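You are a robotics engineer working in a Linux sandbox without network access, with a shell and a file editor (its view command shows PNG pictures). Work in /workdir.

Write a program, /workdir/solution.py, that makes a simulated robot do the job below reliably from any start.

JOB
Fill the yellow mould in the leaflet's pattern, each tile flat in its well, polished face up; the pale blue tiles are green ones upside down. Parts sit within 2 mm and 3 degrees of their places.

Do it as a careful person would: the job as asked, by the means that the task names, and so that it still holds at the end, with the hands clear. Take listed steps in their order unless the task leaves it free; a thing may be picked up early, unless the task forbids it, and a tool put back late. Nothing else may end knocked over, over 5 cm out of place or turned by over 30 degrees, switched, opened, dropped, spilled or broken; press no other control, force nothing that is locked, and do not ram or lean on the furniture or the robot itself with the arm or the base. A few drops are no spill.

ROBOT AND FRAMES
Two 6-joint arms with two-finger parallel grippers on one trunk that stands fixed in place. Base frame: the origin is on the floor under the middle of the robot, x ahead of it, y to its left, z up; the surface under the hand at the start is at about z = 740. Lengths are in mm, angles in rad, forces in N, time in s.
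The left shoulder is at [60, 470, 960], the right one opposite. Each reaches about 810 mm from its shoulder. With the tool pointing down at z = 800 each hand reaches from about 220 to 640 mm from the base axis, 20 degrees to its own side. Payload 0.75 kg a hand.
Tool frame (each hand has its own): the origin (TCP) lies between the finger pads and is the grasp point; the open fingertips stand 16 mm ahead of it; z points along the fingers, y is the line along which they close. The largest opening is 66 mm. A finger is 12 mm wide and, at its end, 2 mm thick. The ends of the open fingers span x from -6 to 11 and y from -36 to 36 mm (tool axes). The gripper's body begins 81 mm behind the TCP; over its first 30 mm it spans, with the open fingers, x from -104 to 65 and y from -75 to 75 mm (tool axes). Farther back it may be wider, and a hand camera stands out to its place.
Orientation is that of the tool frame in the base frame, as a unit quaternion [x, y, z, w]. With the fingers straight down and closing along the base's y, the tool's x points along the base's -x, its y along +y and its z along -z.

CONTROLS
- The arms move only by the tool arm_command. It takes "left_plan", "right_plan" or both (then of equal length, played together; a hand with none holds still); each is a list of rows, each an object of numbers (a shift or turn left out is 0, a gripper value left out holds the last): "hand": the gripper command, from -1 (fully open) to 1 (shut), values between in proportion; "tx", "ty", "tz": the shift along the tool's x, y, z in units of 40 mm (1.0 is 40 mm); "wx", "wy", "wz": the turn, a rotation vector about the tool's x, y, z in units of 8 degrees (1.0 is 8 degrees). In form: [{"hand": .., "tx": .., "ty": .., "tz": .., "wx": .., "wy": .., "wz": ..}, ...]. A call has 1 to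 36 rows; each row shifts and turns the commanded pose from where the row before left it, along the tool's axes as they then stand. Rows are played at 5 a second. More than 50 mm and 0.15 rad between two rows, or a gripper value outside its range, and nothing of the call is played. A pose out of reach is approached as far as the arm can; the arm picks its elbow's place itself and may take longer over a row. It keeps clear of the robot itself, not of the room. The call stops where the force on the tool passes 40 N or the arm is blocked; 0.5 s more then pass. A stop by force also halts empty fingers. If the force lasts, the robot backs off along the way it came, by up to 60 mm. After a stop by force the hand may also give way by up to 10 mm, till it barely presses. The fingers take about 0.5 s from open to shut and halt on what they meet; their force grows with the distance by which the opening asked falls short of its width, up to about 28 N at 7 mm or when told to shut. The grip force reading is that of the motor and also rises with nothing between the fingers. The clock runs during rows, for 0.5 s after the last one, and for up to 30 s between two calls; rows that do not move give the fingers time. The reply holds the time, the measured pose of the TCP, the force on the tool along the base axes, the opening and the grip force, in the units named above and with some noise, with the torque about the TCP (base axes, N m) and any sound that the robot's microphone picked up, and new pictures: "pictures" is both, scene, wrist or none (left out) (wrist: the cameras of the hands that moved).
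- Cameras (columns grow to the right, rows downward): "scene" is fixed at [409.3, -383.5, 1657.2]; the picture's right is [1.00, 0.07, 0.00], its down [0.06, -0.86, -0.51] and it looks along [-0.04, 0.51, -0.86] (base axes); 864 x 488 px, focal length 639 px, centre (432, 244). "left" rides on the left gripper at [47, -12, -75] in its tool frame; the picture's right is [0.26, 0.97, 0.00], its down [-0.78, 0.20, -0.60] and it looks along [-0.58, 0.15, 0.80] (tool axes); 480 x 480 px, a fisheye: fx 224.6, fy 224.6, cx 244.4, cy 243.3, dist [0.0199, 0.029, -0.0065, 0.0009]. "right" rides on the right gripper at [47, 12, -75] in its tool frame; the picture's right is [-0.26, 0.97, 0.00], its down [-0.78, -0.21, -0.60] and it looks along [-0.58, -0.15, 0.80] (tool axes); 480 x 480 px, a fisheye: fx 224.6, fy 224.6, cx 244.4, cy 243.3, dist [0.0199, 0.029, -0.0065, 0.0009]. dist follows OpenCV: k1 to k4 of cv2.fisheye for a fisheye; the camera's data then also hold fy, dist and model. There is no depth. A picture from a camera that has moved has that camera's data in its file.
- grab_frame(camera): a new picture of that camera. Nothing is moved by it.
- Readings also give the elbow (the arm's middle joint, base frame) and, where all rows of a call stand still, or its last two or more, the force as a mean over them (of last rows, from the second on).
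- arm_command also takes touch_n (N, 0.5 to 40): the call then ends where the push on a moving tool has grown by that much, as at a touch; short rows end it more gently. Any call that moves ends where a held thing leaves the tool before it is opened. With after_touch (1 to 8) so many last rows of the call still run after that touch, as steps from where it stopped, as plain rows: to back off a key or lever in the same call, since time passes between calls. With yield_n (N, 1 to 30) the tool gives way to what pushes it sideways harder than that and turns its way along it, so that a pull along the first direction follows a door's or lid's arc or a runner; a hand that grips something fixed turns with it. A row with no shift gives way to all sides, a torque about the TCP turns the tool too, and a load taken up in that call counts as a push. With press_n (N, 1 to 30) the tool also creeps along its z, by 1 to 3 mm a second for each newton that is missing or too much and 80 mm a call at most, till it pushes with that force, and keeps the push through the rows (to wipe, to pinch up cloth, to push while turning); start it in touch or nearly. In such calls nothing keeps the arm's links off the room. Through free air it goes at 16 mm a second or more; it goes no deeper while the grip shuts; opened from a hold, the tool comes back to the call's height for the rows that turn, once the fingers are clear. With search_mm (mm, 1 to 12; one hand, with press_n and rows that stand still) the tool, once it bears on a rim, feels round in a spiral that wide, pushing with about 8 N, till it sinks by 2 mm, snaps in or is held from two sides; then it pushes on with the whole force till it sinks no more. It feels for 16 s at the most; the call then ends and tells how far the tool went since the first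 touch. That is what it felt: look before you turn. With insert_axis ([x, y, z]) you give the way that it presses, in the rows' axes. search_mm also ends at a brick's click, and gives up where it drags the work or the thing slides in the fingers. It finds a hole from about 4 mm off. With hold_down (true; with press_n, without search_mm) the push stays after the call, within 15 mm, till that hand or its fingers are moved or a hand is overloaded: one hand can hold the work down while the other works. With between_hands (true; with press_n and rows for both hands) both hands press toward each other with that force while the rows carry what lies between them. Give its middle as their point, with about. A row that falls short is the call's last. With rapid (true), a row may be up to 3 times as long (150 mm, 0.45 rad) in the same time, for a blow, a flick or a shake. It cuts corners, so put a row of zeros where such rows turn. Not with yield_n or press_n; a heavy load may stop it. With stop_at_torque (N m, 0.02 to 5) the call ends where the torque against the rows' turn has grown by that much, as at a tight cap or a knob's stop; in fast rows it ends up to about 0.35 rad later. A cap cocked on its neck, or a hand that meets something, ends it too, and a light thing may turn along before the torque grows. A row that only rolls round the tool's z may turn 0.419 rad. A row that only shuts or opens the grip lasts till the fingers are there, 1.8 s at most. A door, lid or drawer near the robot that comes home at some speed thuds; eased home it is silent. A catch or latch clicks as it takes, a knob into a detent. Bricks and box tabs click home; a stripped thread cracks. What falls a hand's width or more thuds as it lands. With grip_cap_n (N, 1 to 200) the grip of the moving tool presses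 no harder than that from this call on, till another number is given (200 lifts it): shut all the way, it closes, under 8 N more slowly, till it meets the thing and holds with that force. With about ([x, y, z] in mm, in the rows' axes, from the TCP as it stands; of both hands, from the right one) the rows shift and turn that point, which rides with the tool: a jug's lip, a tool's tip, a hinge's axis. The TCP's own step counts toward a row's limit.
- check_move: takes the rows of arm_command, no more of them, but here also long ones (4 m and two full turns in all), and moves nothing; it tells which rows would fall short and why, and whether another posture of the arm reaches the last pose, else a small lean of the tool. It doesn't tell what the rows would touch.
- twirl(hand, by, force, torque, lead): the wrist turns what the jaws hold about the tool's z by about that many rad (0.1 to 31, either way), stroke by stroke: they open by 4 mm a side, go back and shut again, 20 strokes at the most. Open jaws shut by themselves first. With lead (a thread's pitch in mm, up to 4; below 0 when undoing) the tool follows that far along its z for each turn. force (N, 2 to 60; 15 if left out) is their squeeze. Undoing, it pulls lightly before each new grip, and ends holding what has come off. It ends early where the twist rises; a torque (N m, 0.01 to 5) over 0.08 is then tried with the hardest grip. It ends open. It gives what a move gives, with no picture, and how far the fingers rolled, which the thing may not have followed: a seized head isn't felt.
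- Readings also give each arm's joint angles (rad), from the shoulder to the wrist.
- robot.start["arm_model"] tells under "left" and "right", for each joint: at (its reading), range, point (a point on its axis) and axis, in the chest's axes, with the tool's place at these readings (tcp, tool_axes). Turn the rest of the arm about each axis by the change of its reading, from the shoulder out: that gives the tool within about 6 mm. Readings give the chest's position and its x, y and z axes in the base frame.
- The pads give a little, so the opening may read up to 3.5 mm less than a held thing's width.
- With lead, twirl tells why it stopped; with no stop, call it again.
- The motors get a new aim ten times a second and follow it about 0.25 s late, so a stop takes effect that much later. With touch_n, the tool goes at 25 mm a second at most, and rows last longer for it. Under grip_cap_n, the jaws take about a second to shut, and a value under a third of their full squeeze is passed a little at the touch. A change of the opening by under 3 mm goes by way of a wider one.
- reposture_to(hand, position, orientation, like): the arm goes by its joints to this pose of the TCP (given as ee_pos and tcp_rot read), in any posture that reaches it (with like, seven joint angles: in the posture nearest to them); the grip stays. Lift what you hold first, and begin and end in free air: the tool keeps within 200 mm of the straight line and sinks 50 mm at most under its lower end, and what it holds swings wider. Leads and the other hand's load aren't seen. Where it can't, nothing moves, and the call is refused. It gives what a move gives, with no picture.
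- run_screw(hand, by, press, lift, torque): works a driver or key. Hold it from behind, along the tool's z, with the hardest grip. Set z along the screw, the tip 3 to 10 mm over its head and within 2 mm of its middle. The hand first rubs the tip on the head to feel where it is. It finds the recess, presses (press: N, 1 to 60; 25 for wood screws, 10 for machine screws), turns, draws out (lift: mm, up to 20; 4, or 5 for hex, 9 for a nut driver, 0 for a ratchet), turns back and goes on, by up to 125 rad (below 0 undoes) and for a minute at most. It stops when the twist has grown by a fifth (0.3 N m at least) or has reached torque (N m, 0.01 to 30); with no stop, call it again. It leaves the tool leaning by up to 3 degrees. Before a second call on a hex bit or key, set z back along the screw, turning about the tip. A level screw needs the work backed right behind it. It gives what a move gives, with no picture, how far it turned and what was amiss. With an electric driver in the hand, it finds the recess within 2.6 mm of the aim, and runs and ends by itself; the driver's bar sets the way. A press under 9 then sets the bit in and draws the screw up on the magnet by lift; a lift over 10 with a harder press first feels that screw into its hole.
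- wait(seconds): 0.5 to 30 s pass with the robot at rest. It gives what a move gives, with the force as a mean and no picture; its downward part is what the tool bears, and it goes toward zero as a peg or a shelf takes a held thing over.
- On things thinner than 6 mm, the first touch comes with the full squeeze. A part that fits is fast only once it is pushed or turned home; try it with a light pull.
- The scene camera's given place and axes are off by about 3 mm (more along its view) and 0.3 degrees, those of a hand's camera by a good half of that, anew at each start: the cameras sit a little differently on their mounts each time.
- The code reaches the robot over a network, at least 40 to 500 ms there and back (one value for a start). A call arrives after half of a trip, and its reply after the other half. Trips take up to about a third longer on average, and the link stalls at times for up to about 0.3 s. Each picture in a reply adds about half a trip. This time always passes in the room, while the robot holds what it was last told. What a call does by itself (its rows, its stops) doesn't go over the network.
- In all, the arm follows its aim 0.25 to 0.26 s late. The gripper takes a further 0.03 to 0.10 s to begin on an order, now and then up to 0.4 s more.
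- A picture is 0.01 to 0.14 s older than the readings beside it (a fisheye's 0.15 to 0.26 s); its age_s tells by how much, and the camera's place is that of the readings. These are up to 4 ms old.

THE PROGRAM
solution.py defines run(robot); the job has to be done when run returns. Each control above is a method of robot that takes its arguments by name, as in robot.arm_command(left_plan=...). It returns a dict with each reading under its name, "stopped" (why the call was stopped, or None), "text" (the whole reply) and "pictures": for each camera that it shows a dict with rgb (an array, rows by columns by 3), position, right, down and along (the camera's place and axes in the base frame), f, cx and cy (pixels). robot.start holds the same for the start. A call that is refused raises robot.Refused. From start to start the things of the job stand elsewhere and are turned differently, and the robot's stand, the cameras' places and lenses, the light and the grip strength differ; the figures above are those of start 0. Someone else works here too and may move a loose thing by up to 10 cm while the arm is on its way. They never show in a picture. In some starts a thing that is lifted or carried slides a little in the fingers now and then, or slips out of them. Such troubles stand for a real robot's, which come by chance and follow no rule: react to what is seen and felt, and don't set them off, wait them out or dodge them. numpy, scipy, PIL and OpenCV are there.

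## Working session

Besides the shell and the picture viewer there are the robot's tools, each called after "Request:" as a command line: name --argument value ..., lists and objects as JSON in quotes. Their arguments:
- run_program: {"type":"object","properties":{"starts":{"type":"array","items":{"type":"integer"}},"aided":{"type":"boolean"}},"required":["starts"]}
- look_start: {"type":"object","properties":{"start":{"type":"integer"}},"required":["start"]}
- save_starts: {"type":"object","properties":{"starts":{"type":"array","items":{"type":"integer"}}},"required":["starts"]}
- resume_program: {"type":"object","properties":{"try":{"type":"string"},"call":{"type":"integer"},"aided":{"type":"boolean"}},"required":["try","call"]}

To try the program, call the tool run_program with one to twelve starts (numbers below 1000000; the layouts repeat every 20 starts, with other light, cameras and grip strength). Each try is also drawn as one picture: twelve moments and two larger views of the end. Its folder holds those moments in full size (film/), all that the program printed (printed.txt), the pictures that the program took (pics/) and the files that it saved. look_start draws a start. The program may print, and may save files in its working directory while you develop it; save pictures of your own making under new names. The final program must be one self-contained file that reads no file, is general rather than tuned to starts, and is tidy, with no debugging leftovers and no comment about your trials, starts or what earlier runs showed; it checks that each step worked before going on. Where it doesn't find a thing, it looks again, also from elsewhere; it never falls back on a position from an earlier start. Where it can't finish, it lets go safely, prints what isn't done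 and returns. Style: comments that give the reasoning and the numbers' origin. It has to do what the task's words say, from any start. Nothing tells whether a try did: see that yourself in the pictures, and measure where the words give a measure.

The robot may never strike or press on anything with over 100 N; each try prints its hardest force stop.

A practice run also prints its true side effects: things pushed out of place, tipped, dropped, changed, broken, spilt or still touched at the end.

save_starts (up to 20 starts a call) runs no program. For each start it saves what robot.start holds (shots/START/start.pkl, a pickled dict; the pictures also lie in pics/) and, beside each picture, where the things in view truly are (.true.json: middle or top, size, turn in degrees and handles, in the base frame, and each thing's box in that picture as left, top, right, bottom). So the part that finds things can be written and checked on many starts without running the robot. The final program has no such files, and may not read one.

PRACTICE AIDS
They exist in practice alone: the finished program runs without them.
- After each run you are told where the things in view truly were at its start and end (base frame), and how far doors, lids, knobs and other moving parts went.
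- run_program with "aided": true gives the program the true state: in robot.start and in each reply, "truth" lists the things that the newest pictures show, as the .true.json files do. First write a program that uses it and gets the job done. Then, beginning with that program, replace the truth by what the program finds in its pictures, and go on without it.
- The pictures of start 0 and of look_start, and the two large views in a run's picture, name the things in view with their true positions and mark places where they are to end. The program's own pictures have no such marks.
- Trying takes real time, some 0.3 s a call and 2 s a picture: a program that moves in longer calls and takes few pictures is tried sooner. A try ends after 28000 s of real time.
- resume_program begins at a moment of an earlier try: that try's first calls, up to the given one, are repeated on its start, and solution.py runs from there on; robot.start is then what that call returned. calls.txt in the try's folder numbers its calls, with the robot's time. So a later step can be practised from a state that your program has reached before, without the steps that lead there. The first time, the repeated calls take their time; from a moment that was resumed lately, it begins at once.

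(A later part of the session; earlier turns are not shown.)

```bash
cd /workdir && ls && wc -l src/* && cat build.py x_log.py e5.py && cat src/a_geom.py
```

```text
base.py
build.py
dev.py
e1.py
e2.py
e3.py
e4.py
e5.py
kin0.py
mont.py
pics
racks.pkl
runs
shots
solution.py
src
start0
t1.py
t10.py
t11.py
t12.py
t13.py
t14.py
t15.py
t16.py
t17.py
t18.py
t19.py
t2.py
t20.py
t3.py
t4.py
t5.py
t6.py
t7.py
t8.py
t9.py
truth.py
v
vis0.py
x_log.py
  129 src/a_geom.py
  274 src/b_vision.py
  226 src/c_arm.py
  204 src/d_bench.py
  283 src/e_job.py
 1116 total
import sys,glob
parts=sorted(glob.glob('src/[a-y]_*.py'))+sys.argv[1:]
open('solution.py','w').write(''.join(open(p).read() for p in parts))


# ---- development log
import pickle, time, traceback, builtins
np.set_printoptions(precision=1, suppress=True, linewidth=170, floatmode='fixed')
LOG=[]; OUT=open('log.txt','w'); N=[0,0.0]
def print(*a): builtins.print(f'[{N[0]:4d} {N[1]:5.0f}]',*a,file=OUT,flush=True)
def fmt(d): return f"{d[:3]} {d[3:]/DEG}"
class Proxy:
    def __init__(s,r): s._r=r; s.start=r.start; s.Refused=r.Refused
    def __getattr__(s,k):
        def f(**kw):
            r=getattr(s._r,k)(**kw); N[0]+=1; N[1]=r.get('t',N[1])
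            if r.get('stopped'): print('STOPPED',r['stopped'])
            return r
        return f
def patch(cls,name):
    def deco(g):
        old=getattr(cls,name); setattr(cls,name,lambda *a,**k:g(old,*a,**k))
    return deco
@patch(Arm,'look')
def _(old,arm):
    pic=old(arm); pic.n=N[0]; pic.arm=arm.name
    LOG.append(dict(k='look',n=N[0],arm=arm.name,q=arm.q,reading=arm.reading,cam=pic.T,mount=arm.mount,opening=arm.opening,table=arm.table,grasp=arm.grasp if arm.held else None)); return pic
@patch(Arm,'play')
def _(old,arm,aims,*a,**k):
    q,aim=arm.q,arm.aim
    try: return old(arm,aims,*a,**k)
    finally: LOG.append(dict(k='play',n=N[0],arm=arm.name,q0=q,aim0=aim,q=arm.q,aim=arm.aim,steps=len(aims),lag=arm.lag.copy(),force=arm.reply[arm.name+'_ft_force'],opening=arm.opening,grip=arm.reply[arm.name+'_grasp_force']))
@patch(Arm,'step')
def _(old,arm,T):
    p=arm.pose; want=arm.joints_for(T,arm.q); old(arm,T); LOG[-1].update(want=want,goal=T,pose=arm.pose,pose0=p)
    print('      step',(T[:3,3]-p[:3,3]),'miss',fmt(difference(arm.pose,T)),'F',np.array(arm.reply[arm.name+'_ft_force']))
@patch(Bench,'match')
def _(old,self,pic,thing,doubt,reach=0):
    b=thing.T; r=old(self,pic,thing,doubt,reach)
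    LOG.append(dict(k='match',n=getattr(pic,'n',0),cam=pic.T,table=pic.table,colour=thing.colour,before=b,after=thing.T,doubt=doubt,reach=reach,score=r,filled=list(thing.filled),in_well=thing.in_well,
        held=any(a.held is thing for a in self.arms),loose=[t.T for t in self.loose if t is not thing]))
    if not getattr(self,'quiet',0): print('    match',thing.colour,'held' if LOG[-1]['held'] else 'well' if thing.in_well else '',reach,f'{r:.2f}',fmt(difference(thing.T,b)))
    return r
@patch(Bench,'scan')
def _(old,self,*a):
    self.quiet=1; r=old(self,*a); self.quiet=0; print('  scan',[(t.colour[0],round(float(s),2),int(t.T[0,3]),int(t.T[1,3])) for s,t in r]); return r
@patch(Bench,'sight')
def _(old,self,arm,thing,*a):
    r=old(self,arm,thing,*a)
    if arm.held and thing is self.mould and getattr(self,'cur',None):
        T=inv(placed(thing,self.cur))@arm.held.T; c=apply(T,LOW_CORNER)
        print('   state',c[:2]*LOW-24,f'h {c[2]+WELL_FLOOR+4-RIB_TOP:.1f}',rotvec((T@inv(TILT))[:3,:3])/DEG,f'depth {4-apply(inv(arm.grasp),TIP)[2]:.1f}')
    return r
for _n in ('pick','insert','set_down','hand_over','let_go','survey','recover','grip'):
    def _f(old,self,*a,_n=_n):
        print(' ',_n)
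        if _n=='insert': self.cur=a[1]
        if _n=='set_down': self.cur=None
        r=old(self,*a)
        if _n=='survey': print('  loose',len(self.loose),[(t.colour[0],int(t.T[0,3]),int(t.T[1,3]),t.level) for t in self.loose])
        if _n=='grip': print('  gripped',a[0].opening,f'depth {4-apply(inv(a[0].grasp),TIP)[2]:.1f}')
        return r
    patch(Job,_n)(_f)
class Enough(Exception): pass
_run=run
def run(robot):
    try: _run(Proxy(robot))
    except Enough: pass
    except Exception: print(traceback.format_exc()); builtins.print('CRASH',traceback.format_exc()[-300:])
    finally: pickle.dump(LOG,open('log.pkl','wb'))

@patch(Job,'fill')
def _(old,self,well,colour):
    if N[1]>330: raise Enough
    return old(self,well,colour)
@patch(Job,'recover')
def _(old,self):
    self.rec=getattr(self,'rec',0)+1
    if self.rec>2: raise Enough
    return old(self)
import itertools

import cv2
import numpy as np
from scipy.ndimage import gaussian_filter1d
from scipy.spatial.transform import Rotation

DEG = np.pi / 180
UP = np.array([0.0, 0.0, 1.0])

# Sizes in mm, measured in close hand-camera pictures. Heights are above the floor.
TABLE = 740.0
HALF = {"tile": np.array([24.0, 24.0, 4.0]),
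        "mould": np.array([110.0, 110.0, 4.0]),
        "rack": np.array([161.0, 85.5, 3.0])}
PITCH = 51.0                 # from well to well; a well is 49.5 wide
RIM_INSIDE = 101.2           # from the mould's middle to the inside of its rim
RIB_TOP = TABLE + 7.4
WELL_FLOOR = TABLE + 3.0
RAIL_TOP = TABLE + 16.0
BEVEL = 0.5                  # radius of a tile's edges
SLOTS = [(x, y) for x in (-120, -40, 40, 120) for y in (-44, 44)]   # tile places on a rack
TIP = np.array([3.3, 0.0, 16.6])   # middle of the fingers' end edges in the tool frame
TIP_HALF = 5.0                     # half the length of that edge


# ---------------------------------------------------------------- geometry

def pose(R, p):
    T = np.eye(4)
    T[:3, :3], T[:3, 3] = R, p
    return T


def shift(x, y, z):
    return pose(np.eye(3), (x, y, z))


def inv(T):
    return pose(T[:3, :3].T, -T[:3, :3].T @ T[:3, 3])


def rot(v):
    return cv2.Rodrigues(np.asarray(v, float))[0]


def rotvec(R):
    return Rotation.from_matrix(R).as_rotvec()


def turn(x, y, z):
    return pose(rot((x, y, z)), np.zeros(3))


def flat(x, y, z, yaw):
    return pose(rot(UP * yaw), (x, y, z))


def apply(T, P):
    return np.asarray(P, float) @ T[:3, :3].T + T[:3, 3]


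def yaw_of(T):
    return np.arctan2(T[1, 0], T[0, 0])


def tilt_of(T):
    return np.arccos(np.clip(T[2, 2], -1, 1))


def wrap(angle, period=2 * np.pi):
    return (angle + period / 2) % period - period / 2


def difference(A, B):
    """The shift and the turn (base axes) that take pose B to pose A."""
    return np.r_[A[:3, 3] - B[:3, 3], rotvec(A[:3, :3] @ B[:3, :3].T)]


def moved(T, d):
    """The inverse of difference: T shifted and turned about its own origin."""
    return pose(rot(d[3:]) @ T[:3, :3], T[:3, 3] + d[:3])


def raised(T, dz):
    return shift(0, 0, dz) @ T


def distance(A, B):
    return np.linalg.norm(A[:2, 3] - B[:2, 3])


def unit(v):
    return v / (np.linalg.norm(v, axis=-1, keepdims=True) + 1e-12)


def orthonormal(columns):
    u, _, vt = np.linalg.svd(np.array(columns, float).T)
    return u @ vt


def squared(T, like):
    """T turned about its own z by the quarter turns that bring it nearest to the pose like."""
    off = yaw_of(inv(like) @ T)
    return T @ turn(0, 0, wrap(off, np.pi / 2) - off)


class Trouble(Exception):
    """Something isn't as expected: the step is given up and the table is looked over again."""


class Thing:
    """A tile, the mould or a rack: a box whose pose T is that of its middle, z up."""

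    def __init__(self, colour, T):
        self.colour, self.T = colour, T       # of a tile, the colour of its upper face
        self.kind = colour if colour in HALF else "tile"
        self.half = HALF[self.kind]
        self.level = T[2, 3]                  # height of its middle if it lies flat, else None
        self.filled = {}                      # the mould's wells that hold a tile
        self.in_well = False

    def corners(self):
        return apply(self.T, np.array(list(itertools.product((-1, 1), repeat=3))) * self.half)

    def outside(self, P):
        """How far these points lie beside its outline, seen from above; below 0 within it."""
        local = (np.asarray(P)[..., :2] - self.T[:2, 3]) @ rot(UP * yaw_of(self.T))[:2, :2]
        return (abs(local) - self.half[:2]).max(-1)
```

```bash
cd /workdir && cat src/b_vision.py
```

```text
# ---------------------------------------------------------------- pictures

# Colours as (mean log brightness, log red/green, log green/blue) relative to the table, which
# takes out each camera's exposure and cast: the mean and the spread seen over many pictures.
COLOURS = {"table": ((-0.03, 0.00, 0.00), (0.20, 0.04, 0.04)),
           "mould": ((-0.15, 0.30, 0.62), (0.35, 0.11, 0.24)),
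           "red": ((-0.53, 0.54, 0.11), (0.30, 0.17, 0.08)),
           "green": ((-0.58, -0.27, -0.01), (0.35, 0.10, 0.05)),
           "blue": ((0.15, -0.16, -0.18), (0.28, 0.05, 0.05)),
           "cream": ((0.33, -0.02, 0.04), (0.13, 0.035, 0.04)),
           "rack": ((-0.85, 0.10, 0.10), (0.30, 0.06, 0.06)),
           "robot": ((-1.30, -0.04, -0.04), (0.45, 0.07, 0.07))}
LABEL = {name: i for i, name in enumerate(COLOURS)}
TILE_COLOURS = ("red", "green", "blue", "cream")
OPPONENT = np.array([[1 / 3, 1 / 3, 1 / 3], [1, -1, 0], [0, 1, -1]])

# A finger in the tool frame, y counted outward from its pad: three straight pieces of its
# outline as the hand camera sees it (fitted to 40 cameras' pictures), and a hull around it.
FINGER_LINES = [((7.0, 0.2, 16.6), (0.5, 0.2, 16.6), 6),
                ((-3.2, 0.64, 12.0), (-23.1, 6.06, -43.4), 28),
                ((13.5, 13.8, -9.6), (8.45, 4.5, 14.1), 20)]
FINGER_HULL = np.array([(8.6, 0, 17), (-2, 0, 17), (8.4, 4, 17), (15, 16.5, -16), (22, 27, -30),
                        (26, 34, -48), (30, 40, -72), (-34, 8, -72), (26, 8, -72)], float)
IMAGE_CIRCLE = 262   # px; beyond it a hand camera's picture is dim or black
BODY_ROW = 435       # the gripper's body fills a hand camera's picture below this row

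STEP, RIDGE = 0, 1


class Picture:
    def __init__(self, data):
        self.rgb = data["rgb"].astype(np.float32)
        self.focal = np.array([data["f"], data.get("fy", data["f"])])
        self.centre = np.array([data["cx"], data["cy"]])
        self.dist = data["dist"] if data.get("model") == "fisheye" else None
        self.T = pose(orthonormal([data["right"], data["down"], data["along"]]), data["position"])
        self.table = np.array([147.0, 138.0, 132.0])   # the table's colour in this camera
        self.usable = np.ones(self.rgb.shape[:2], np.float32)

    def project(self, P):
        """Pixels of points given in the camera's own frame."""
        if self.dist is None:
            return P[..., :2] / np.maximum(P[..., 2:], 1e-6) * self.focal + self.centre
        r = np.hypot(P[..., 0], P[..., 1]) + 1e-9
        angle = np.minimum(np.arctan2(r, P[..., 2]), 1.6)
        bent = angle * np.polyval([*self.dist[::-1], 1], angle ** 2)
        return P[..., :2] * (bent / r)[..., None] * self.focal + self.centre

    def pixels(self, P):
        """Pixels of points given in the frame that the camera's pose T is given in."""
        return self.project(apply(inv(self.T), P))

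    def sample(self, image, uv):
        grid = uv.astype(np.float32).reshape(len(uv), -1, 2)
        out = cv2.remap(image, grid[..., 0], grid[..., 1], cv2.INTER_LINEAR)
        return out.reshape(uv.shape[:-1] + image.shape[2:])

    def hide_gripper(self, mount, opening):
        rows, cols = np.indices(self.usable.shape)
        mask = np.hypot(cols - self.centre[0], rows - self.centre[1]) < IMAGE_CIRCLE
        mask = (mask & (rows < BODY_ROW)).astype(np.uint8)
        ends = np.array(list(itertools.combinations(FINGER_HULL, 2)))
        steps = np.linspace(0, 1, 24)[:, None, None]
        finger = ends[:, 0] * steps + ends[:, 1] * (1 - steps) + (0, opening / 2, 0)
        for side in (-1, 1):
            uv = self.project(apply(inv(mount), finger.reshape(-1, 3) * (1, side, 1)))
            cv2.fillConvexPoly(mask, cv2.convexHull(np.round(uv).astype(np.int32)), 0)
        self.usable = cv2.erode(mask, np.ones((5, 5)), borderValue=0).astype(np.float32)

    def hide(self, thing):
        corners = thing.corners()
        edges = np.vstack([np.linspace(a, b, 6) for a, b in itertools.combinations(corners, 2)])
        hull = cv2.convexHull(np.round(self.pixels(edges)).astype(np.int32))
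        cv2.fillConvexPoly(self.usable, hull, 0)
        cv2.polylines(self.usable, [hull], True, 0, 5)

    def balance(self):
        """Learns the table's colour from the bright, greyish spots in the middle of its top."""
        patch = np.broadcast_arrays(np.arange(330, 660, 6), np.arange(-330, 560, 6)[:, None], TABLE)
        rgb = self.sample(self.rgb, self.pixels(np.stack(patch, axis=-1))).reshape(-1, 3)
        level = rgb.mean(1)
        greyish = (level > 70) & (np.ptp(rgb, axis=1) < 0.4 * level)
        if greyish.sum() > 30:
            self.table = np.median(rgb[greyish], axis=0)

    def shade(self, rgb):
        return np.log((rgb + 4) / (self.table + 4)) @ OPPONENT.T

    def labels(self, P):
        """The colour class at these points; -1 where the picture doesn't show them."""
        uv = self.pixels(P)
        shade = self.shade(self.sample(cv2.GaussianBlur(self.rgb, (0, 0), 0.7), uv))
        cost = [(((shade - mean) / spread) ** 2).sum(-1) + 2 * np.log(spread).sum()
                for mean, spread in COLOURS.values()]
        return np.where(self.sample(self.usable, uv) > 0.99, np.argmin(cost, axis=0), -1)

    def edge_strength(self, uv, normal, kind, reach):
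        """Offsets along each normal, up to reach px, and how clear an edge lies at each."""
        s = np.arange(-reach - 3.5, reach + 3.51, 0.5)
        line = uv[:, None] + normal[:, None] * s[:, None]
        along = normal[:, None, ::-1] * (1, -1)
        rgb = np.mean([self.sample(self.rgb, line + along * a) for a in (-1.5, -0.5, 0.5, 1.5)], 0)
        rgb = rgb / (rgb.mean(1, keepdims=True) + 15) @ OPPONENT.T
        # Hue counts more than brightness: shadows and sheen change only the latter.
        slope = gaussian_filter1d(rgb, 1.7, axis=1, order=1) * (2, 3, 3)
        ridge = -8 * gaussian_filter1d(rgb[..., 0], 2.0, axis=1, order=2)
        strength = np.where(kind[:, None] == RIDGE, ridge, np.linalg.norm(slope, axis=2))
        strength *= self.sample(self.usable, line) > 0.99
        return s[6:-6], strength[:, 6:-6]

    def find_edges(self, uv, normal, kind, reach):
        """Offset of the best edge near each point, and a weight for it (0: none there)."""
        s, strength = self.edge_strength(uv, normal, kind, reach)
        left, mid, right = strength[:, :-2], strength[:, 1:-1], strength[:, 2:]
        peak = (mid > left) & (mid >= right) & (left > 0) & (right > 0)
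        nearness = np.exp(-0.7 * (s[1:-1] / reach) ** 2)
        best = np.argmax(peak * np.tanh(np.abs(mid) / 0.12) * nearness, axis=1)
        left, mid, right, peak = (a[np.arange(len(uv)), best] for a in (left, mid, right, peak))
        offset = s[1:-1][best] + 0.25 * (left - right) / np.minimum(left - 2 * mid + right, -1e-9)
        return offset, peak * np.clip((mid - 0.02) / 0.06, 0, 1)


def outline(thing, eye):
    """Rows of (point, direction, kind, weight, side) on the edges seen from eye, in its frame."""
    rows = []

    def add(side, across, height, half, gap, kind=STEP, weight=1.0, keep=None):
        along = np.linspace(-half, half, int(2 * half / gap) + 1)
        along = along if keep is None else along[[keep(a) for a in along]]
        R = rot(UP * side * np.pi / 2)
        P = np.c_[np.full_like(along, across), along, np.full_like(along, height)] @ R.T
        rows.append(np.c_[P, np.tile([*R[:, 1], kind, weight, side], (len(P), 1))])

    def empty(side, across, along):
        x, y, _ = rot(UP * side * np.pi / 2) @ (across, along, 0)
        return (int(x // PITCH) + 2, int(y // PITCH) + 2) not in thing.filled

    for side in range(4):
        out, _, above = rot(-UP * side * np.pi / 2) @ eye
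        a, b, h = thing.half[side % 2], thing.half[1 - side % 2], thing.half[2]
        gap, bevel = (2.0, BEVEL) if thing.kind == "tile" else (4.0, 0.0)
        # A side that faces the eye shows its lower edge, and its upper one as a crease; a well
        # hides the lower edge, and the blue face stands out better than its dark sides.
        only_top = thing.in_well or thing.colour == "blue"
        lower = out > a and not only_top
        height = -h + bevel if lower else h - bevel
        ray = unit(np.array([a - out, height - above]))
        add(side, a - bevel - bevel * ray[1], height + bevel * ray[0], b - 3, gap)
        if lower and (out - a) > 0.12 * above and thing.kind != "rack":
            add(side, a - bevel / 3, h - bevel / 3, b - 3, 2 * gap, weight=0.4)
        if thing.kind == "mould":
            if out < RIM_INSIDE - 15:
                add(side, RIM_INSIDE, h, 97, 4, keep=lambda s: empty(side, 90, s))
            for rib in (-PITCH, 0, PITCH) if side < 2 else ():
                add(side, rib, RIB_TOP - TABLE - h, 97, 4, RIDGE, keep=lambda s: (
                    abs(wrap(s, PITCH)) > 4 and empty(side, rib - 9, s) and empty(side, rib + 9, s)))
    return np.vstack(rows)


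def hidden(P, eye, tiles):
    """Which of these points lie behind a tile at one of these poses, or closely beside it."""
    out = np.zeros(len(P), bool)
    half = HALF["tile"] + (0.9, 0.9, 0)
    for T in tiles:
        start = apply(inv(T), eye)
        ray = apply(inv(T), P) - start + 1e-9
        a, b = (-half - start) / ray, (half - start) / ray
        enter, leave = np.minimum(a, b).max(1), np.maximum(a, b).min(1)
        out |= (enter < leave) & (enter < 1) & (leave > 0)
    return out


def edge_terms(pic, P, D, kind, reach):
    """For points P on edges along D: px per mm of shift, the px to the edge seen, its weight."""
    uv = pic.pixels(P)
    normal = unit((pic.pixels(P + 0.1 * D) - uv)[:, ::-1] * (1, -1))
    slope = np.stack([((pic.pixels(P + 0.1 * e) - uv) * normal).sum(1) * 10 for e in np.eye(3)], 1)
    offset, weight = pic.find_edges(uv, normal, kind, reach)
    return slope, offset, weight


def fit(pic, thing, doubt, tiles, reaches=(6, 4, 2.5, 1.5, 1.5)):
    """Moves the thing until its edges lie on those in the picture, searching reaches px far.

    doubt gives how far its x, y, z and the turns about them may be off; tiles may hide edges.
    Returns the share of its visible edge points that were found within 0.8 px, side by side
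    (nan for a side out of sight).
    """
    eye, before, spread = pic.T[:3, 3], thing.T, np.asarray(doubt) + 1e-6
    for reach in reaches:
        rows = outline(thing, apply(inv(thing.T), eye))
        P = apply(thing.T, rows[:, :3])
        seen = pic.sample(pic.usable, pic.pixels(P)[:, None])[:, 0] > 0.99
        seen &= ~hidden(P, eye, tiles + [placed(thing, well) for well in thing.filled])
        if seen.sum() < 12:
            return np.full(4, np.nan)
        rows, P = rows[seen], P[seen]
        slope, offset, weight = edge_terms(pic, P, rows[:, 3:6] @ thing.T[:3, :3].T, rows[:, 6], reach)
        J = np.c_[slope, np.cross(P - thing.T[:3, 3], slope)] * spread
        strayed = difference(thing.T, before) / spread
        step = robust_step(J, offset, weight * rows[:, 7], strayed, reach)
        thing.T = moved(thing.T, step * spread)
    found = (weight > 0) & (abs(offset - J @ step) < 0.8)
    sides = [(rows[:, 8] == side) & (rows[:, 7] == 1) & (rows[:, 6] == STEP) for side in range(4)]
    return np.array([found[side].mean() if side.sum() >= 5 else np.nan for side in sides])


def placed(mould, well):
    """The pose of a tile that lies in this well; wells count along the mould's x and y."""
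    return mould.T @ shift(*(np.array(well) - 1.5) * PITCH, WELL_FLOOR - TABLE)


def robust_step(J, offset, weight, strayed, reach):
    """Least squares with a unit prior, in which ever smaller misfits count as outliers."""
    step = np.zeros(J.shape[1])
    for scale in reach * np.array([1, 0.6, 0.4, 0.3, 0.25, 0.25]):
        w = weight / (1 + ((offset - J @ step) / scale) ** 2) ** 2 / max(scale, 0.6) ** 2
        step = np.linalg.solve(J.T @ (J * w[:, None]) + np.eye(len(step)),
                               J.T @ (w * offset) - strayed)
    return step


def fit_mount(pic, mount, opening):
    """The camera's true pose on the gripper, from the fingers' outline; and the share found."""
    P = np.vstack([np.linspace(a, b, n) for a, b, n in FINGER_LINES]) + (0, opening / 2, 0)
    D = np.vstack([np.tile(unit(np.subtract(b, a)), (n, 1)) for a, b, n in FINGER_LINES])
    P, D = np.vstack([P, P * (1, -1, 1)]), np.vstack([D, D * (1, -1, 1)])
    spread = np.array([1.5, 1.5, 2.0] + [0.17 * DEG] * 3)   # as the robot's description gives it
    pic.T = mount
    for reach in (14, 9, 5, 3, 2, 1.5):
        slope, offset, weight = edge_terms(pic, P, D, np.full(len(P), STEP), reach)
        J = -np.c_[slope, np.cross(P - pic.T[:3, 3], slope)] * spread
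        step = robust_step(J, offset, weight * 4, difference(pic.T, mount) / spread, reach)
        pic.T = moved(pic.T, step * spread)
    return pic.T, np.mean((weight > 0) & (abs(offset) < 0.8))


def find(pic, colour, around, reach, least):
    """Poses of things of this colour within reach of the pose around, and in its plane.

    The picture is laid flat on the things' top and matched with their shape in every turn.
    Returns (score, pose), the best first; a perfect match scores 1.
    """
    kind = colour if colour in HALF else "tile"
    a, b, top = HALF[kind]
    cell, ring = (2.0, 9.0) if kind == "tile" else (3.0, 14.0)
    n = int((np.hypot(a, b) + ring) / cell) + 1
    x, y = (cell * np.arange(-m, m + 1) for m in (np.broadcast_to(reach, 2) // cell).astype(int) + n)
    labels = pic.labels(apply(around, np.stack(np.broadcast_arrays(x, y[:, None], top), axis=-1)))
    unseen = (labels < 0) | (labels == LABEL["robot"])
    own = labels == LABEL[colour]
    # A large thing has to stand on the table; what lies around a tile is merely not tile.
    other = ~own & ~unseen if kind == "tile" else np.isin(labels, (LABEL["table"], LABEL["cream"]))
    inside = np.where(unseen, 0.25, np.where(own, 1, -0.5)).astype(np.float32)
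    outside = np.where(unseen, 0.4, np.where(other, 1, -1.0 * own)).astype(np.float32)
    gx, gy = np.meshgrid(*[cell * np.arange(-n, n + 1)] * 2)
    yaws = np.arange(-90, 90, 2) if a != b else np.arange(-45, 45, 5 if kind == "tile" else 2)
    scores = []
    for yaw in yaws * DEG:
        u, v = gx * np.cos(yaw) + gy * np.sin(yaw), gy * np.cos(yaw) - gx * np.sin(yaw)
        out = np.maximum(abs(u) - a, abs(v) - b)
        body = (out < -1) & ((out > -10) | (kind == "tile"))
        beside = (out > 2) & (out < ring)
        scores.append(sum(cv2.matchTemplate(image, (part / part.sum()).astype(np.float32),
                                            cv2.TM_CCORR) * share
                          for image, part, share in ((inside, body, 0.6), (outside, beside, 0.4))))
    best, which = np.max(scores, axis=0), np.argmax(scores, axis=0)
    found = []
    while best.max() > least:
        row, col = np.unravel_index(best.argmax(), best.shape)
        spot = flat(x[col + n], y[row + n], 0, yaws[which[row, col]] * DEG)
        found.append((float(best[row, col]), around @ spot))
        cv2.circle(best, (int(col), int(row)), int(1.5 * a / cell), -1, -1)
    return found
```

```bash
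cd /workdir && cat src/c_arm.py
```

```text
# ---------------------------------------------------------------- arms

# Link lengths from the arm model. Its third joint is fixed; the others are waist, shoulder,
# elbow, forearm roll, wrist pitch and wrist roll.
JOINTS = [0, 1, 3, 4, 5, 6]
UPPER_ARM = np.array([59.55, 0.0, 300.0])
FOREARM, HAND = 300.0, 199.75
DOWN = np.diag([-1.0, 1.0, -1.0, 1.0])   # fingers down, closing along y
OPEN, SHUT = -1.0, 1.0

# How far each joint stays behind its command (rad) when it runs down and when it runs up:
# first guesses, which every longer move corrects.
LAG = np.array([[-6, -15, -9, -6, -3, -7], [6, 9, 10, 6, 3, 7]]) * 1e-3


SAG = np.array([1.5] * 3 + [0.5 * DEG] * 3)   # how much the true pose strays from place to place
MAX_STRETCH = 588.0   # leaves 18 mm of the straight arm's length for corrections
# The gripper's body in the tool frame, and the robot's own platform in front of the table.
BODY = np.array(list(itertools.product((-104, 65), (-75, 75), (-81, -111))), float)
PLATFORM_FRONT, PLATFORM_TOP = 170.0, 833.0


def grip_for(opening):
    return 1 - opening / 33.1


class Arm:
    """One arm with its camera. Poses are true ones: the reading plus what pictures have shown."""

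    def __init__(self, robot, name):
        self.robot, self.name = robot, name
        model = robot.start["arm_model"][name]
        self.shoulder = np.add(model["point"][1], robot.start["chest position"])
        self.side = np.sign(self.shoulder[1])
        self.sign = np.where([1, 0, 0, 1, 0, 1], np.sign(model["axis"][0][2]), 1)
        self.limits = np.array(model["range"])[JOINTS]
        self.lag = LAG.copy()
        self.fixes, self.model, self.latest = [], None, None
        self.held = self.grasp = None      # the tile in the fingers, and its pose in the tool frame
        self.grip = OPEN
        self.read(robot.start)
        self.aim = self.sign * np.array(model["at"])[JOINTS]   # the joints as commanded
        pic = Picture(robot.start["pictures"][name])
        tool = pose(orthonormal(model["tool_axes"]), self.reading[:3, 3])
        self.mount, _ = fit_mount(pic, inv(tool) @ pic.T, self.opening)
        self.table = pic.table

    def read(self, reply):
        self.reply = reply
        self.q = self.sign * np.array(reply[self.name + "_joint angles"])[JOINTS]
        self.reading = pose(Rotation.from_quat(reply[self.name + "_tcp_rot"]).as_matrix(),
                            reply[self.name + "_ee_pos"])
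        self.opening = reply[self.name + "_gripper_width"]

    def forward(self, q):
        """The tool's pose at these joint angles, and its change with each of them."""
        links = (0 * UP, UPPER_ARM, FOREARM * UP, 0 * UP, 0 * UP, HAND * UP)
        R, p, axes, points = np.eye(3), self.shoulder, [], []
        for angle, axis, link in zip(q, np.eye(3)[[2, 1, 1, 2, 1, 2]], links):
            axes.append(R @ axis)
            points.append(p)
            R = R @ rot(axis * angle)
            p = p + R @ link
        return pose(R, p), np.c_[np.cross(axes, p - np.array(points)), axes].T

    def stretch(self, T):
        """Distance from the shoulder to the wrist; 606 mm is the straight arm."""
        return np.linalg.norm(T[:3, 3] - HAND * T[:3, 2] - self.shoulder)

    def solutions(self, T):
        """The joint angles for a pose, with the wrist bent one way and the other."""
        wrist = T[:3, 3] - HAND * T[:3, 2] - self.shoulder
        upper, crank = np.linalg.norm(UPPER_ARM), np.arctan2(UPPER_ARM[0], UPPER_ARM[2])
        cosine = (wrist @ wrist - upper ** 2 - FOREARM ** 2) / (2 * upper * FOREARM)
        bend = np.arccos(np.clip(cosine, -1, 0.995))
        waist = np.arctan2(wrist[1], wrist[0])
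        lift = np.arctan2(np.hypot(*wrist[:2]), wrist[2]) - crank - np.arctan2(
            FOREARM * np.sin(bend), upper + FOREARM * np.cos(bend))
        M = rot((0, -lift - crank - bend, 0)) @ rot(-UP * waist) @ T[:3, :3]
        return [np.array([waist, lift, crank + bend, np.arctan2(s * M[1, 2], s * M[0, 2]),
                          s * np.arccos(np.clip(M[2, 2], -1, 1)),
                          np.arctan2(s * M[2, 1], -s * M[2, 0])]) for s in (1, -1)]

    def inverse(self, T, near):
        return min((near + wrap(q - near) for q in self.solutions(T)),
                   key=lambda q: abs(q - near).sum())

    def room(self, q):
        """How far the joint nearest to its limit is from it."""
        return min((q - self.limits[:, 0]).min(), (self.limits[:, 1] - q).min())

    # The true pose differs from the reading by offsets in the joints and in the tool's mounting,
    # and by some sag. A Gaussian process over the fixes that pictures gave predicts it.

    def offset_terms(self, q):
        T, J = self.forward(q)
        tool = np.kron(np.eye(2), T[:3, :3]) * ([3.0] * 3 + [2.5 * DEG] * 3)
        return np.c_[J * 0.8 * DEG, tool]

    @staticmethod
    def likeness(a, b):
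        return np.exp(-((a - b) ** 2 * (3, 3, 3, 1, 1, 0.3)).sum(-1))

    def note_fix(self, T, noise):
        """Takes in a true pose of the tool, whose six parts are known to within noise."""
        offset = difference(T, self.reading)
        self.fixes = [fix for fix in self.fixes
                      if self.likeness(fix[0], self.q) < 0.95 or np.any(fix[3] < noise)]
        self.fixes.append((self.q, self.offset_terms(self.q), offset, noise))
        qs, terms, offsets, noises = (np.array(part) for part in zip(*self.fixes))
        terms = np.vstack(terms)
        K = terms @ terms.T + np.kron(self.likeness(qs[:, None], qs), np.diag(SAG ** 2))
        weights = np.linalg.solve(K + np.diag(noises.ravel() ** 2), offsets.ravel())
        self.model = qs, weights.reshape(-1, 6) * SAG ** 2, terms.T @ weights
        self.latest = self.q, np.zeros(6)
        self.latest = self.q, offset - self.offset(self.q)   # near this fix, it holds exactly

    def offset(self, q):
        if not self.fixes:
            return np.zeros(6)
        qs, sags, sizes = self.model
        return (self.offset_terms(q) @ sizes + self.likeness(qs, q) @ sags
                + self.likeness(self.latest[0], q) * self.latest[1])

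    @property
    def pose(self):
        return moved(self.reading, self.offset(self.q))

    def joints_for(self, T, near):
        """The joint readings at which the tool truly has this pose."""
        for _ in range(2):
            near = self.inverse(moved(T, -self.offset(near)), near)
        return near

    def play(self, aims, grip=None, still=2):
        """Moves the command through these joint angles, in rows of at most 45 mm and 0.14 rad."""
        rows, last = [], self.aim
        self.grip = self.grip if grip is None else grip
        for aim in aims:
            for n in itertools.count(1):
                poses = [self.forward(q)[0] for q in np.linspace(last, aim, n + 1)]
                steps = [np.r_[S[:3, 3] / 40, rotvec(S[:3, :3]) / (8 * DEG)]
                         for S in (inv(A) @ B for A, B in zip(poses, poses[1:]))]
                if all(np.linalg.norm(s[:3]) < 1.2 and np.linalg.norm(s[3:]) < 1.05 for s in steps):
                    break
            rows += steps
            last = aim
        rows = [dict(zip(("tx", "ty", "tz", "wx", "wy", "wz"), map(float, step)), hand=self.grip)
                for step in rows + [np.zeros(6)] * still]
        before = self.q
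        for first in range(0, len(rows), 36):
            self.read(self.robot.arm_command(**{self.name + "_plan": rows[first:first + 36]}))
            if self.reply["stopped"]:
                self.aim = self.q.copy()
                raise Trouble(self.reply["stopped"])
        ran = last - (aims[-2] if len(aims) > 1 else self.aim)
        self.aim = last
        for j in np.flatnonzero((abs(self.q - before) > 0.012) & (ran * (self.q - before) > 0)):
            way = int(ran[j] > 0)
            self.lag[way, j] += 0.5 * (self.aim[j] - self.q[j] - self.lag[way, j])

    def ahead(self, goal, start, aim):
        """The command that makes the joints run from start to goal against their friction."""
        up = goal > start
        lag = np.where(up, np.maximum(self.lag[1], aim - start), np.minimum(self.lag[0], aim - start))
        return np.where(abs(goal - start) > 0.0012, goal + lag, aim)

    def step(self, T):
        """A short, straight move."""
        self.play([self.ahead(self.joints_for(T, self.q), self.q, self.aim)])

    def settle(self, T, within, axes, tries=4):
        """Steps to T until it is within so many mm along these three axes, and so many degrees."""
        for _ in range(tries):
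            self.step(T)
            miss = difference(T, self.pose)
            if np.all(np.r_[abs(miss[:3] @ axes), np.linalg.norm(miss[3:]) / DEG] < within):
                break

    def posture(self, T):
        """The joint angles that give this true pose with room to spare, or None."""
        body = apply(T, BODY)
        floor = np.where(body[:, 0] < PLATFORM_FRONT + 20, PLATFORM_TOP, RAIL_TOP + 8) + 15
        if self.stretch(T) > MAX_STRETCH + 25 or np.any(body[:, 2] < floor):
            return None
        q = wrap(self.joints_for(T, min(self.solutions(T), key=lambda q: abs(q[3]))))
        roomy = self.room(q) > 0.15 and abs(q[4]) > 0.25   # a straight wrist swings wildly
        return q if roomy and self.stretch(self.forward(q)[0]) < MAX_STRETCH else None

    def effort(self, *poses):
        """A measure of how awkward these poses are; infinite if one is out of reach."""
        postures = [self.posture(T) for T in poses]
        if any(q is None for q in postures):
            return np.inf
        return max(abs(q[5]) + abs(q[3]) + 5 * max(0, 0.9 - q[2]) for q in postures)

    def travel(self, T, height, grip=None):
        """Up to the height, across in a straight line while the joints turn evenly, and down."""
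        start, goal = self.pose, self.posture(T)
        if goal is None:
            raise Trouble("out of reach")
        first = self.joints_for(raised(start, max(0, height - start[2, 3])), self.q)
        final = self.joints_for(raised(T, max(0, height - T[2, 3])), goal)
        a, b = self.forward(first)[0][:3, 3], self.forward(final)[0][:3, 3]
        n = int(max(np.linalg.norm(b - a) / 42, abs(final - first).max() / 0.12)) + 1
        path = [self.q, first] if start[2, 3] < height - 2 else [self.q]
        for share in np.linspace(0, 1, n + 1)[1:]:
            q = first + share * (final - first)
            for _ in range(4):      # waist, shoulder and elbow bring the tool onto the line
                now, J = self.forward(q)
                miss = a + share * (b - a) - now[:3, 3]
                J = J[:3, :3]
                q[:3] += np.linalg.solve(J.T @ J + 900 * np.eye(3), J.T @ miss)
            path.append(q)
        path += [goal] if T[2, 3] < height - 2 else []
        aims = [q + np.where(q > last, self.lag[1], self.lag[0]) for last, q in zip(path, path[1:])]
        self.play(aims, grip)

    def look(self):
        self.read(self.robot.grab_frame(camera=self.name))
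        pic = Picture(self.reply["pictures"][self.name])
        pic.T, pic.table = self.pose @ self.mount, self.table
        pic.hide_gripper(self.mount, self.opening)
        return pic
```

```bash
cd /workdir && cat src/d_bench.py
```

```text
# ---------------------------------------------------------------- what lies on the table

WORK_MIDDLE, WORK_REACH = (450.0, 100.0), (270.0, 600.0)   # the part of the table that is searched
VIEW_HEIGHT = 930.0     # from here a hand camera shows a whole rack between the open fingers
CARRY_HEIGHT = 808.0    # a carried tile clears those on the racks by 20 mm
WELLS = [(i, j) for i in (3, 2, 1, 0) for j in range(4)]   # the leaflet's order: far row first


def doubts(sideways, height, tilt, yaw):
    return np.array([sideways, sideways, height, tilt * DEG, tilt * DEG, yaw * DEG])


def quality(shares):
    """One number for a fit: 1 if all edges were found, 0 if too few sides are in sight."""
    seen = shares[~np.isnan(shares)]
    return 0.0 if len(seen) < 3 else (seen.mean() + seen.min()) / 2 - 0.1 * (len(seen) < 4)


def shows_colour(pic, tile, colour):
    """The share of the tile's visible upper face that has this colour."""
    grid = np.linspace(-19, 19, 9)
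    labels = pic.labels(apply(tile.T, np.stack(np.broadcast_arrays(grid, grid[:, None], 4.0), -1)))
    return (labels == LABEL[colour]).sum() / max((labels >= 0).sum(), 20)


class Bench:
    """The two arms and the map of the table, which every picture brings up to date."""

    def __init__(self, robot):
        self.robot = robot
        self.arms = self.left, self.right = Arm(robot, "left"), Arm(robot, "right")
        self.mould, self.racks, self.loose = None, [], []
        self.charted = []     # things whose place the fixed camera gave, and that still lie there
        self.parked = set()

    def other(self, arm):
        return self.right if arm is self.left else self.left

    def park(self, arm):
        if arm not in self.parked:
            arm.travel(shift(290, 440 * arm.side, 900) @ DOWN, 900)
            self.parked.add(arm)

    def go(self, arm, T, grip=None):
        """Takes one hand to a pose over the table, with the other one out of its way."""
        self.park(self.other(arm))
        self.parked.discard(arm)
        arm.travel(T, CARRY_HEIGHT, grip)

    def view(self, arm, x, y, height=VIEW_HEIGHT):
        """Looks down on this spot, or toward it from as near as the arm gets."""
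        T = shift(x, y, height) @ DOWN
        while arm.stretch(T) > MAX_STRETCH - 25:
            T[:2, 3] += 5 * unit(arm.shoulder[:2] - T[:2, 3])
        self.go(arm, T, OPEN)
        pic = arm.look()
        if not arm.fixes:
            pic.balance()
            arm.table = pic.table
        return pic

    def match(self, pic, thing, doubt, reach=0):
        """Finds the thing in the picture, up to reach mm from where it was. Returns the quality."""
        before, guesses = thing.T, [thing.T]
        tiles = [tile.T for tile in self.loose if tile is not thing]
        if reach:
            hits = find(pic, thing.colour, before, reach, 0.4)[:4]
            hits.sort(key=lambda hit: distance(hit[1], before) / 400 - hit[0])
            guesses = [T for _, T in hits]
        best = 0, before
        for guess in guesses:
            for reaches in ((5, 3, 2, 1.5, 1.5), (10, 7, 4, 2.5, 1.5, 1.5)):
                thing.T = guess
                score = quality(fit(pic, thing, doubt, tiles, reaches))
                if score > best[0] and (thing.kind != "tile" or
                                        shows_colour(pic, thing, thing.colour) > 0.4):
                    best = score, thing.T
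                if best[0] > 0.85:
                    break
            if best[0] > 0.6:
                break
        thing.T = best[1] if best[0] > 0.5 else before
        return best[0]

    def sight(self, arm, thing, reach=0, pic=None):
        """Measures the thing, and the tile in the hand, with the hand's camera.

        As the thing's height and level are known, the picture also corrects those of the hand.
        """
        pic = pic or arm.look()
        if arm.held:
            self.check_held(arm, pic)
        before = thing.T
        if thing.level is None:
            doubt = doubts(6, 6, 6, 5) if reach else doubts(2, 2, 1.5, 2)
        else:
            doubt = doubts(6, 4, 1.5 if arm.fixes else 4, 4) if reach else doubts(2, 1.5, 0.4, 1.5)
        if all(self.match(pic, thing, doubt, r) <= 0.5 for r in dict.fromkeys((reach, reach + 110))):
            raise Trouble(f"the {thing.colour} {thing.kind} isn't seen")
        if thing.level is not None:
            true = flat(*thing.T[:2, 3], thing.level, yaw_of(thing.T))
            noise = doubts(500, 1, 1, 90) if thing.kind == "tile" else doubts(500, 0.5, 0.3, 90)
            if thing in self.charted and distance(thing.T, before) < 30:
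                true, noise = before, doubts(3, 0.5, 0.3, 0.7)
            pic.T = true @ inv(thing.T) @ pic.T
            thing.T = true
            arm.note_fix(pic.T @ inv(arm.mount), noise)
        if arm.held:
            arm.held.T = arm.pose @ arm.grasp
        return pic

    def check_held(self, arm, pic):
        """Measures how the tile sits in the fingers, where it may have slid."""
        tile = arm.held
        tile.T = arm.pose @ arm.grasp
        if not 44 < arm.opening < 50:
            raise Trouble("the tile has left the fingers")
        if all(self.match(pic, tile, doubt, reach) <= 0.5 for doubt, reach in
               ((doubts(1.5, 1.5, 1.5, 1), 0), (doubts(5, 5, 8, 5), 0), (doubts(5, 5, 8, 5), 20))):
            raise Trouble("the tile in the fingers isn't seen")
        arm.grasp = inv(arm.pose) @ tile.T
        pic.hide(tile)

    def chart(self, pic):
        """Looks for those of the mould and the racks that haven't been found yet."""
        for kind, wanted in (("mould", 1), ("rack", 2)):
            known = self.racks if kind == "rack" else [self.mould] * (self.mould is not None)
            middle = flat(*WORK_MIDDLE, TABLE + HALF[kind][2], 0)
            for _, T in find(pic, kind, middle, WORK_REACH, 0.45)[:3] if len(known) < wanted else ():
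                thing = Thing(kind, T)
                doubt = doubts(8, 0, 0, 3) if pic.dist is None else doubts(12, 10, 4, 4)
                if (len(known) < wanted and all(distance(T, k.T) > 200 for k in known)
                        and np.nansum(fit(pic, thing, doubt, [])) > 2.2):
                    thing.T = flat(*thing.T[:2, 3], thing.level, yaw_of(thing.T))
                    known.append(thing)
                    self.mould = thing if kind == "mould" else self.mould
                    self.charted += [thing] * (pic.dist is None)

    def first_map(self):
        pic = Picture(self.robot.start["pictures"]["scene"])
        pic.balance()
        self.chart(pic)
        for x, y in itertools.product((450, 330), (130, 420, -130)):
            if self.mould and len(self.racks) == 2:
                break
            self.chart(self.view(self.left if y > 0 else self.right, x, y, 1000))
        if not self.mould:
            raise Trouble("the mould isn't found")

    def support(self, T):
        """The height of the middle of a tile that lies flat here, or None if it can't lie flat."""
        corners = apply(T, [(x, y, 0) for x in (-22, 22) for y in (-22, 22)])
        for rack in self.racks:
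            x, y, _ = apply(inv(rack.T), T[:3, 3])
            if abs(x) < 145 and abs(abs(y) - SLOTS[0][1] * -1) < 13:
                return RAIL_TOP + 4
        if all(thing.outside(corners).min() > 0 for thing in self.racks + [self.mould]):
            return TABLE + 4
        return None

    def scan(self, pic, x, y, reach=230):
        """The tiles outside the wells that this picture shows around a spot, with scores."""
        eye, found = pic.T[:3, 3], []
        for colour in TILE_COLOURS:
            for score, T in find(pic, colour, flat(x, y, RAIL_TOP, 0), reach, 0.55)[:10]:
                def at(height):
                    along = (height - eye[2]) / (T[2, 3] - eye[2])
                    return pose(T[:3, :3], eye + along * (T[:3, 3] - eye))

                if any(distance(at(WELL_FLOOR + 4), placed(self.mould, well)) < 9 and
                       seated.colour == colour for well, seated in self.mould.filled.items()):
                    continue
                levels = [h for h in (RAIL_TOP + 4, TABLE + 4) if self.support(at(h)) == h]
                tile = Thing(colour, at(levels[0] if levels else RIB_TOP + 6))
                tile.level = levels[0] if levels else None
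                guess = tile.T
                score += self.match(pic, tile, doubts(3, 2, 1, 4) if levels else doubts(4, 5, 8, 6))
                if levels:
                    tile.T = flat(*tile.T[:2, 3], tile.level, yaw_of(tile.T))
                if np.all(abs(guess[:2, 3] - WORK_MIDDLE) < WORK_REACH):
                    found.append((score, tile))
        return found

    def survey(self):
        """Looks the table over from above, from more places as long as tiles are missing."""
        wanted = len(WELLS) - len(self.mould.filled)
        spots = [(self.mould, self.mould.T[:2, 3])] + [(rack, rack.T[:2, 3]) for rack in self.racks]
        spots += [(None, xy) for xy in itertools.product((330, 560), (-300, -60, 180, 420, 620))]
        self.loose, found = [], []
        for thing, (x, y) in spots:
            if thing is None and len(self.loose) >= wanted:
                break
            arm = self.left if y > 0 or thing is self.mould else self.right
            pic = self.view(arm, x, y)
            if thing:
                self.sight(arm, thing, 60, pic)
            found += self.scan(pic, x, y)
            self.loose = []
            for score, tile in sorted(found, key=lambda hit: -hit[0]):
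                if score > 1.25 and all(distance(tile.T, known.T) > 30 for known in self.loose):
                    self.loose.append(tile)
        self.charted = []
```

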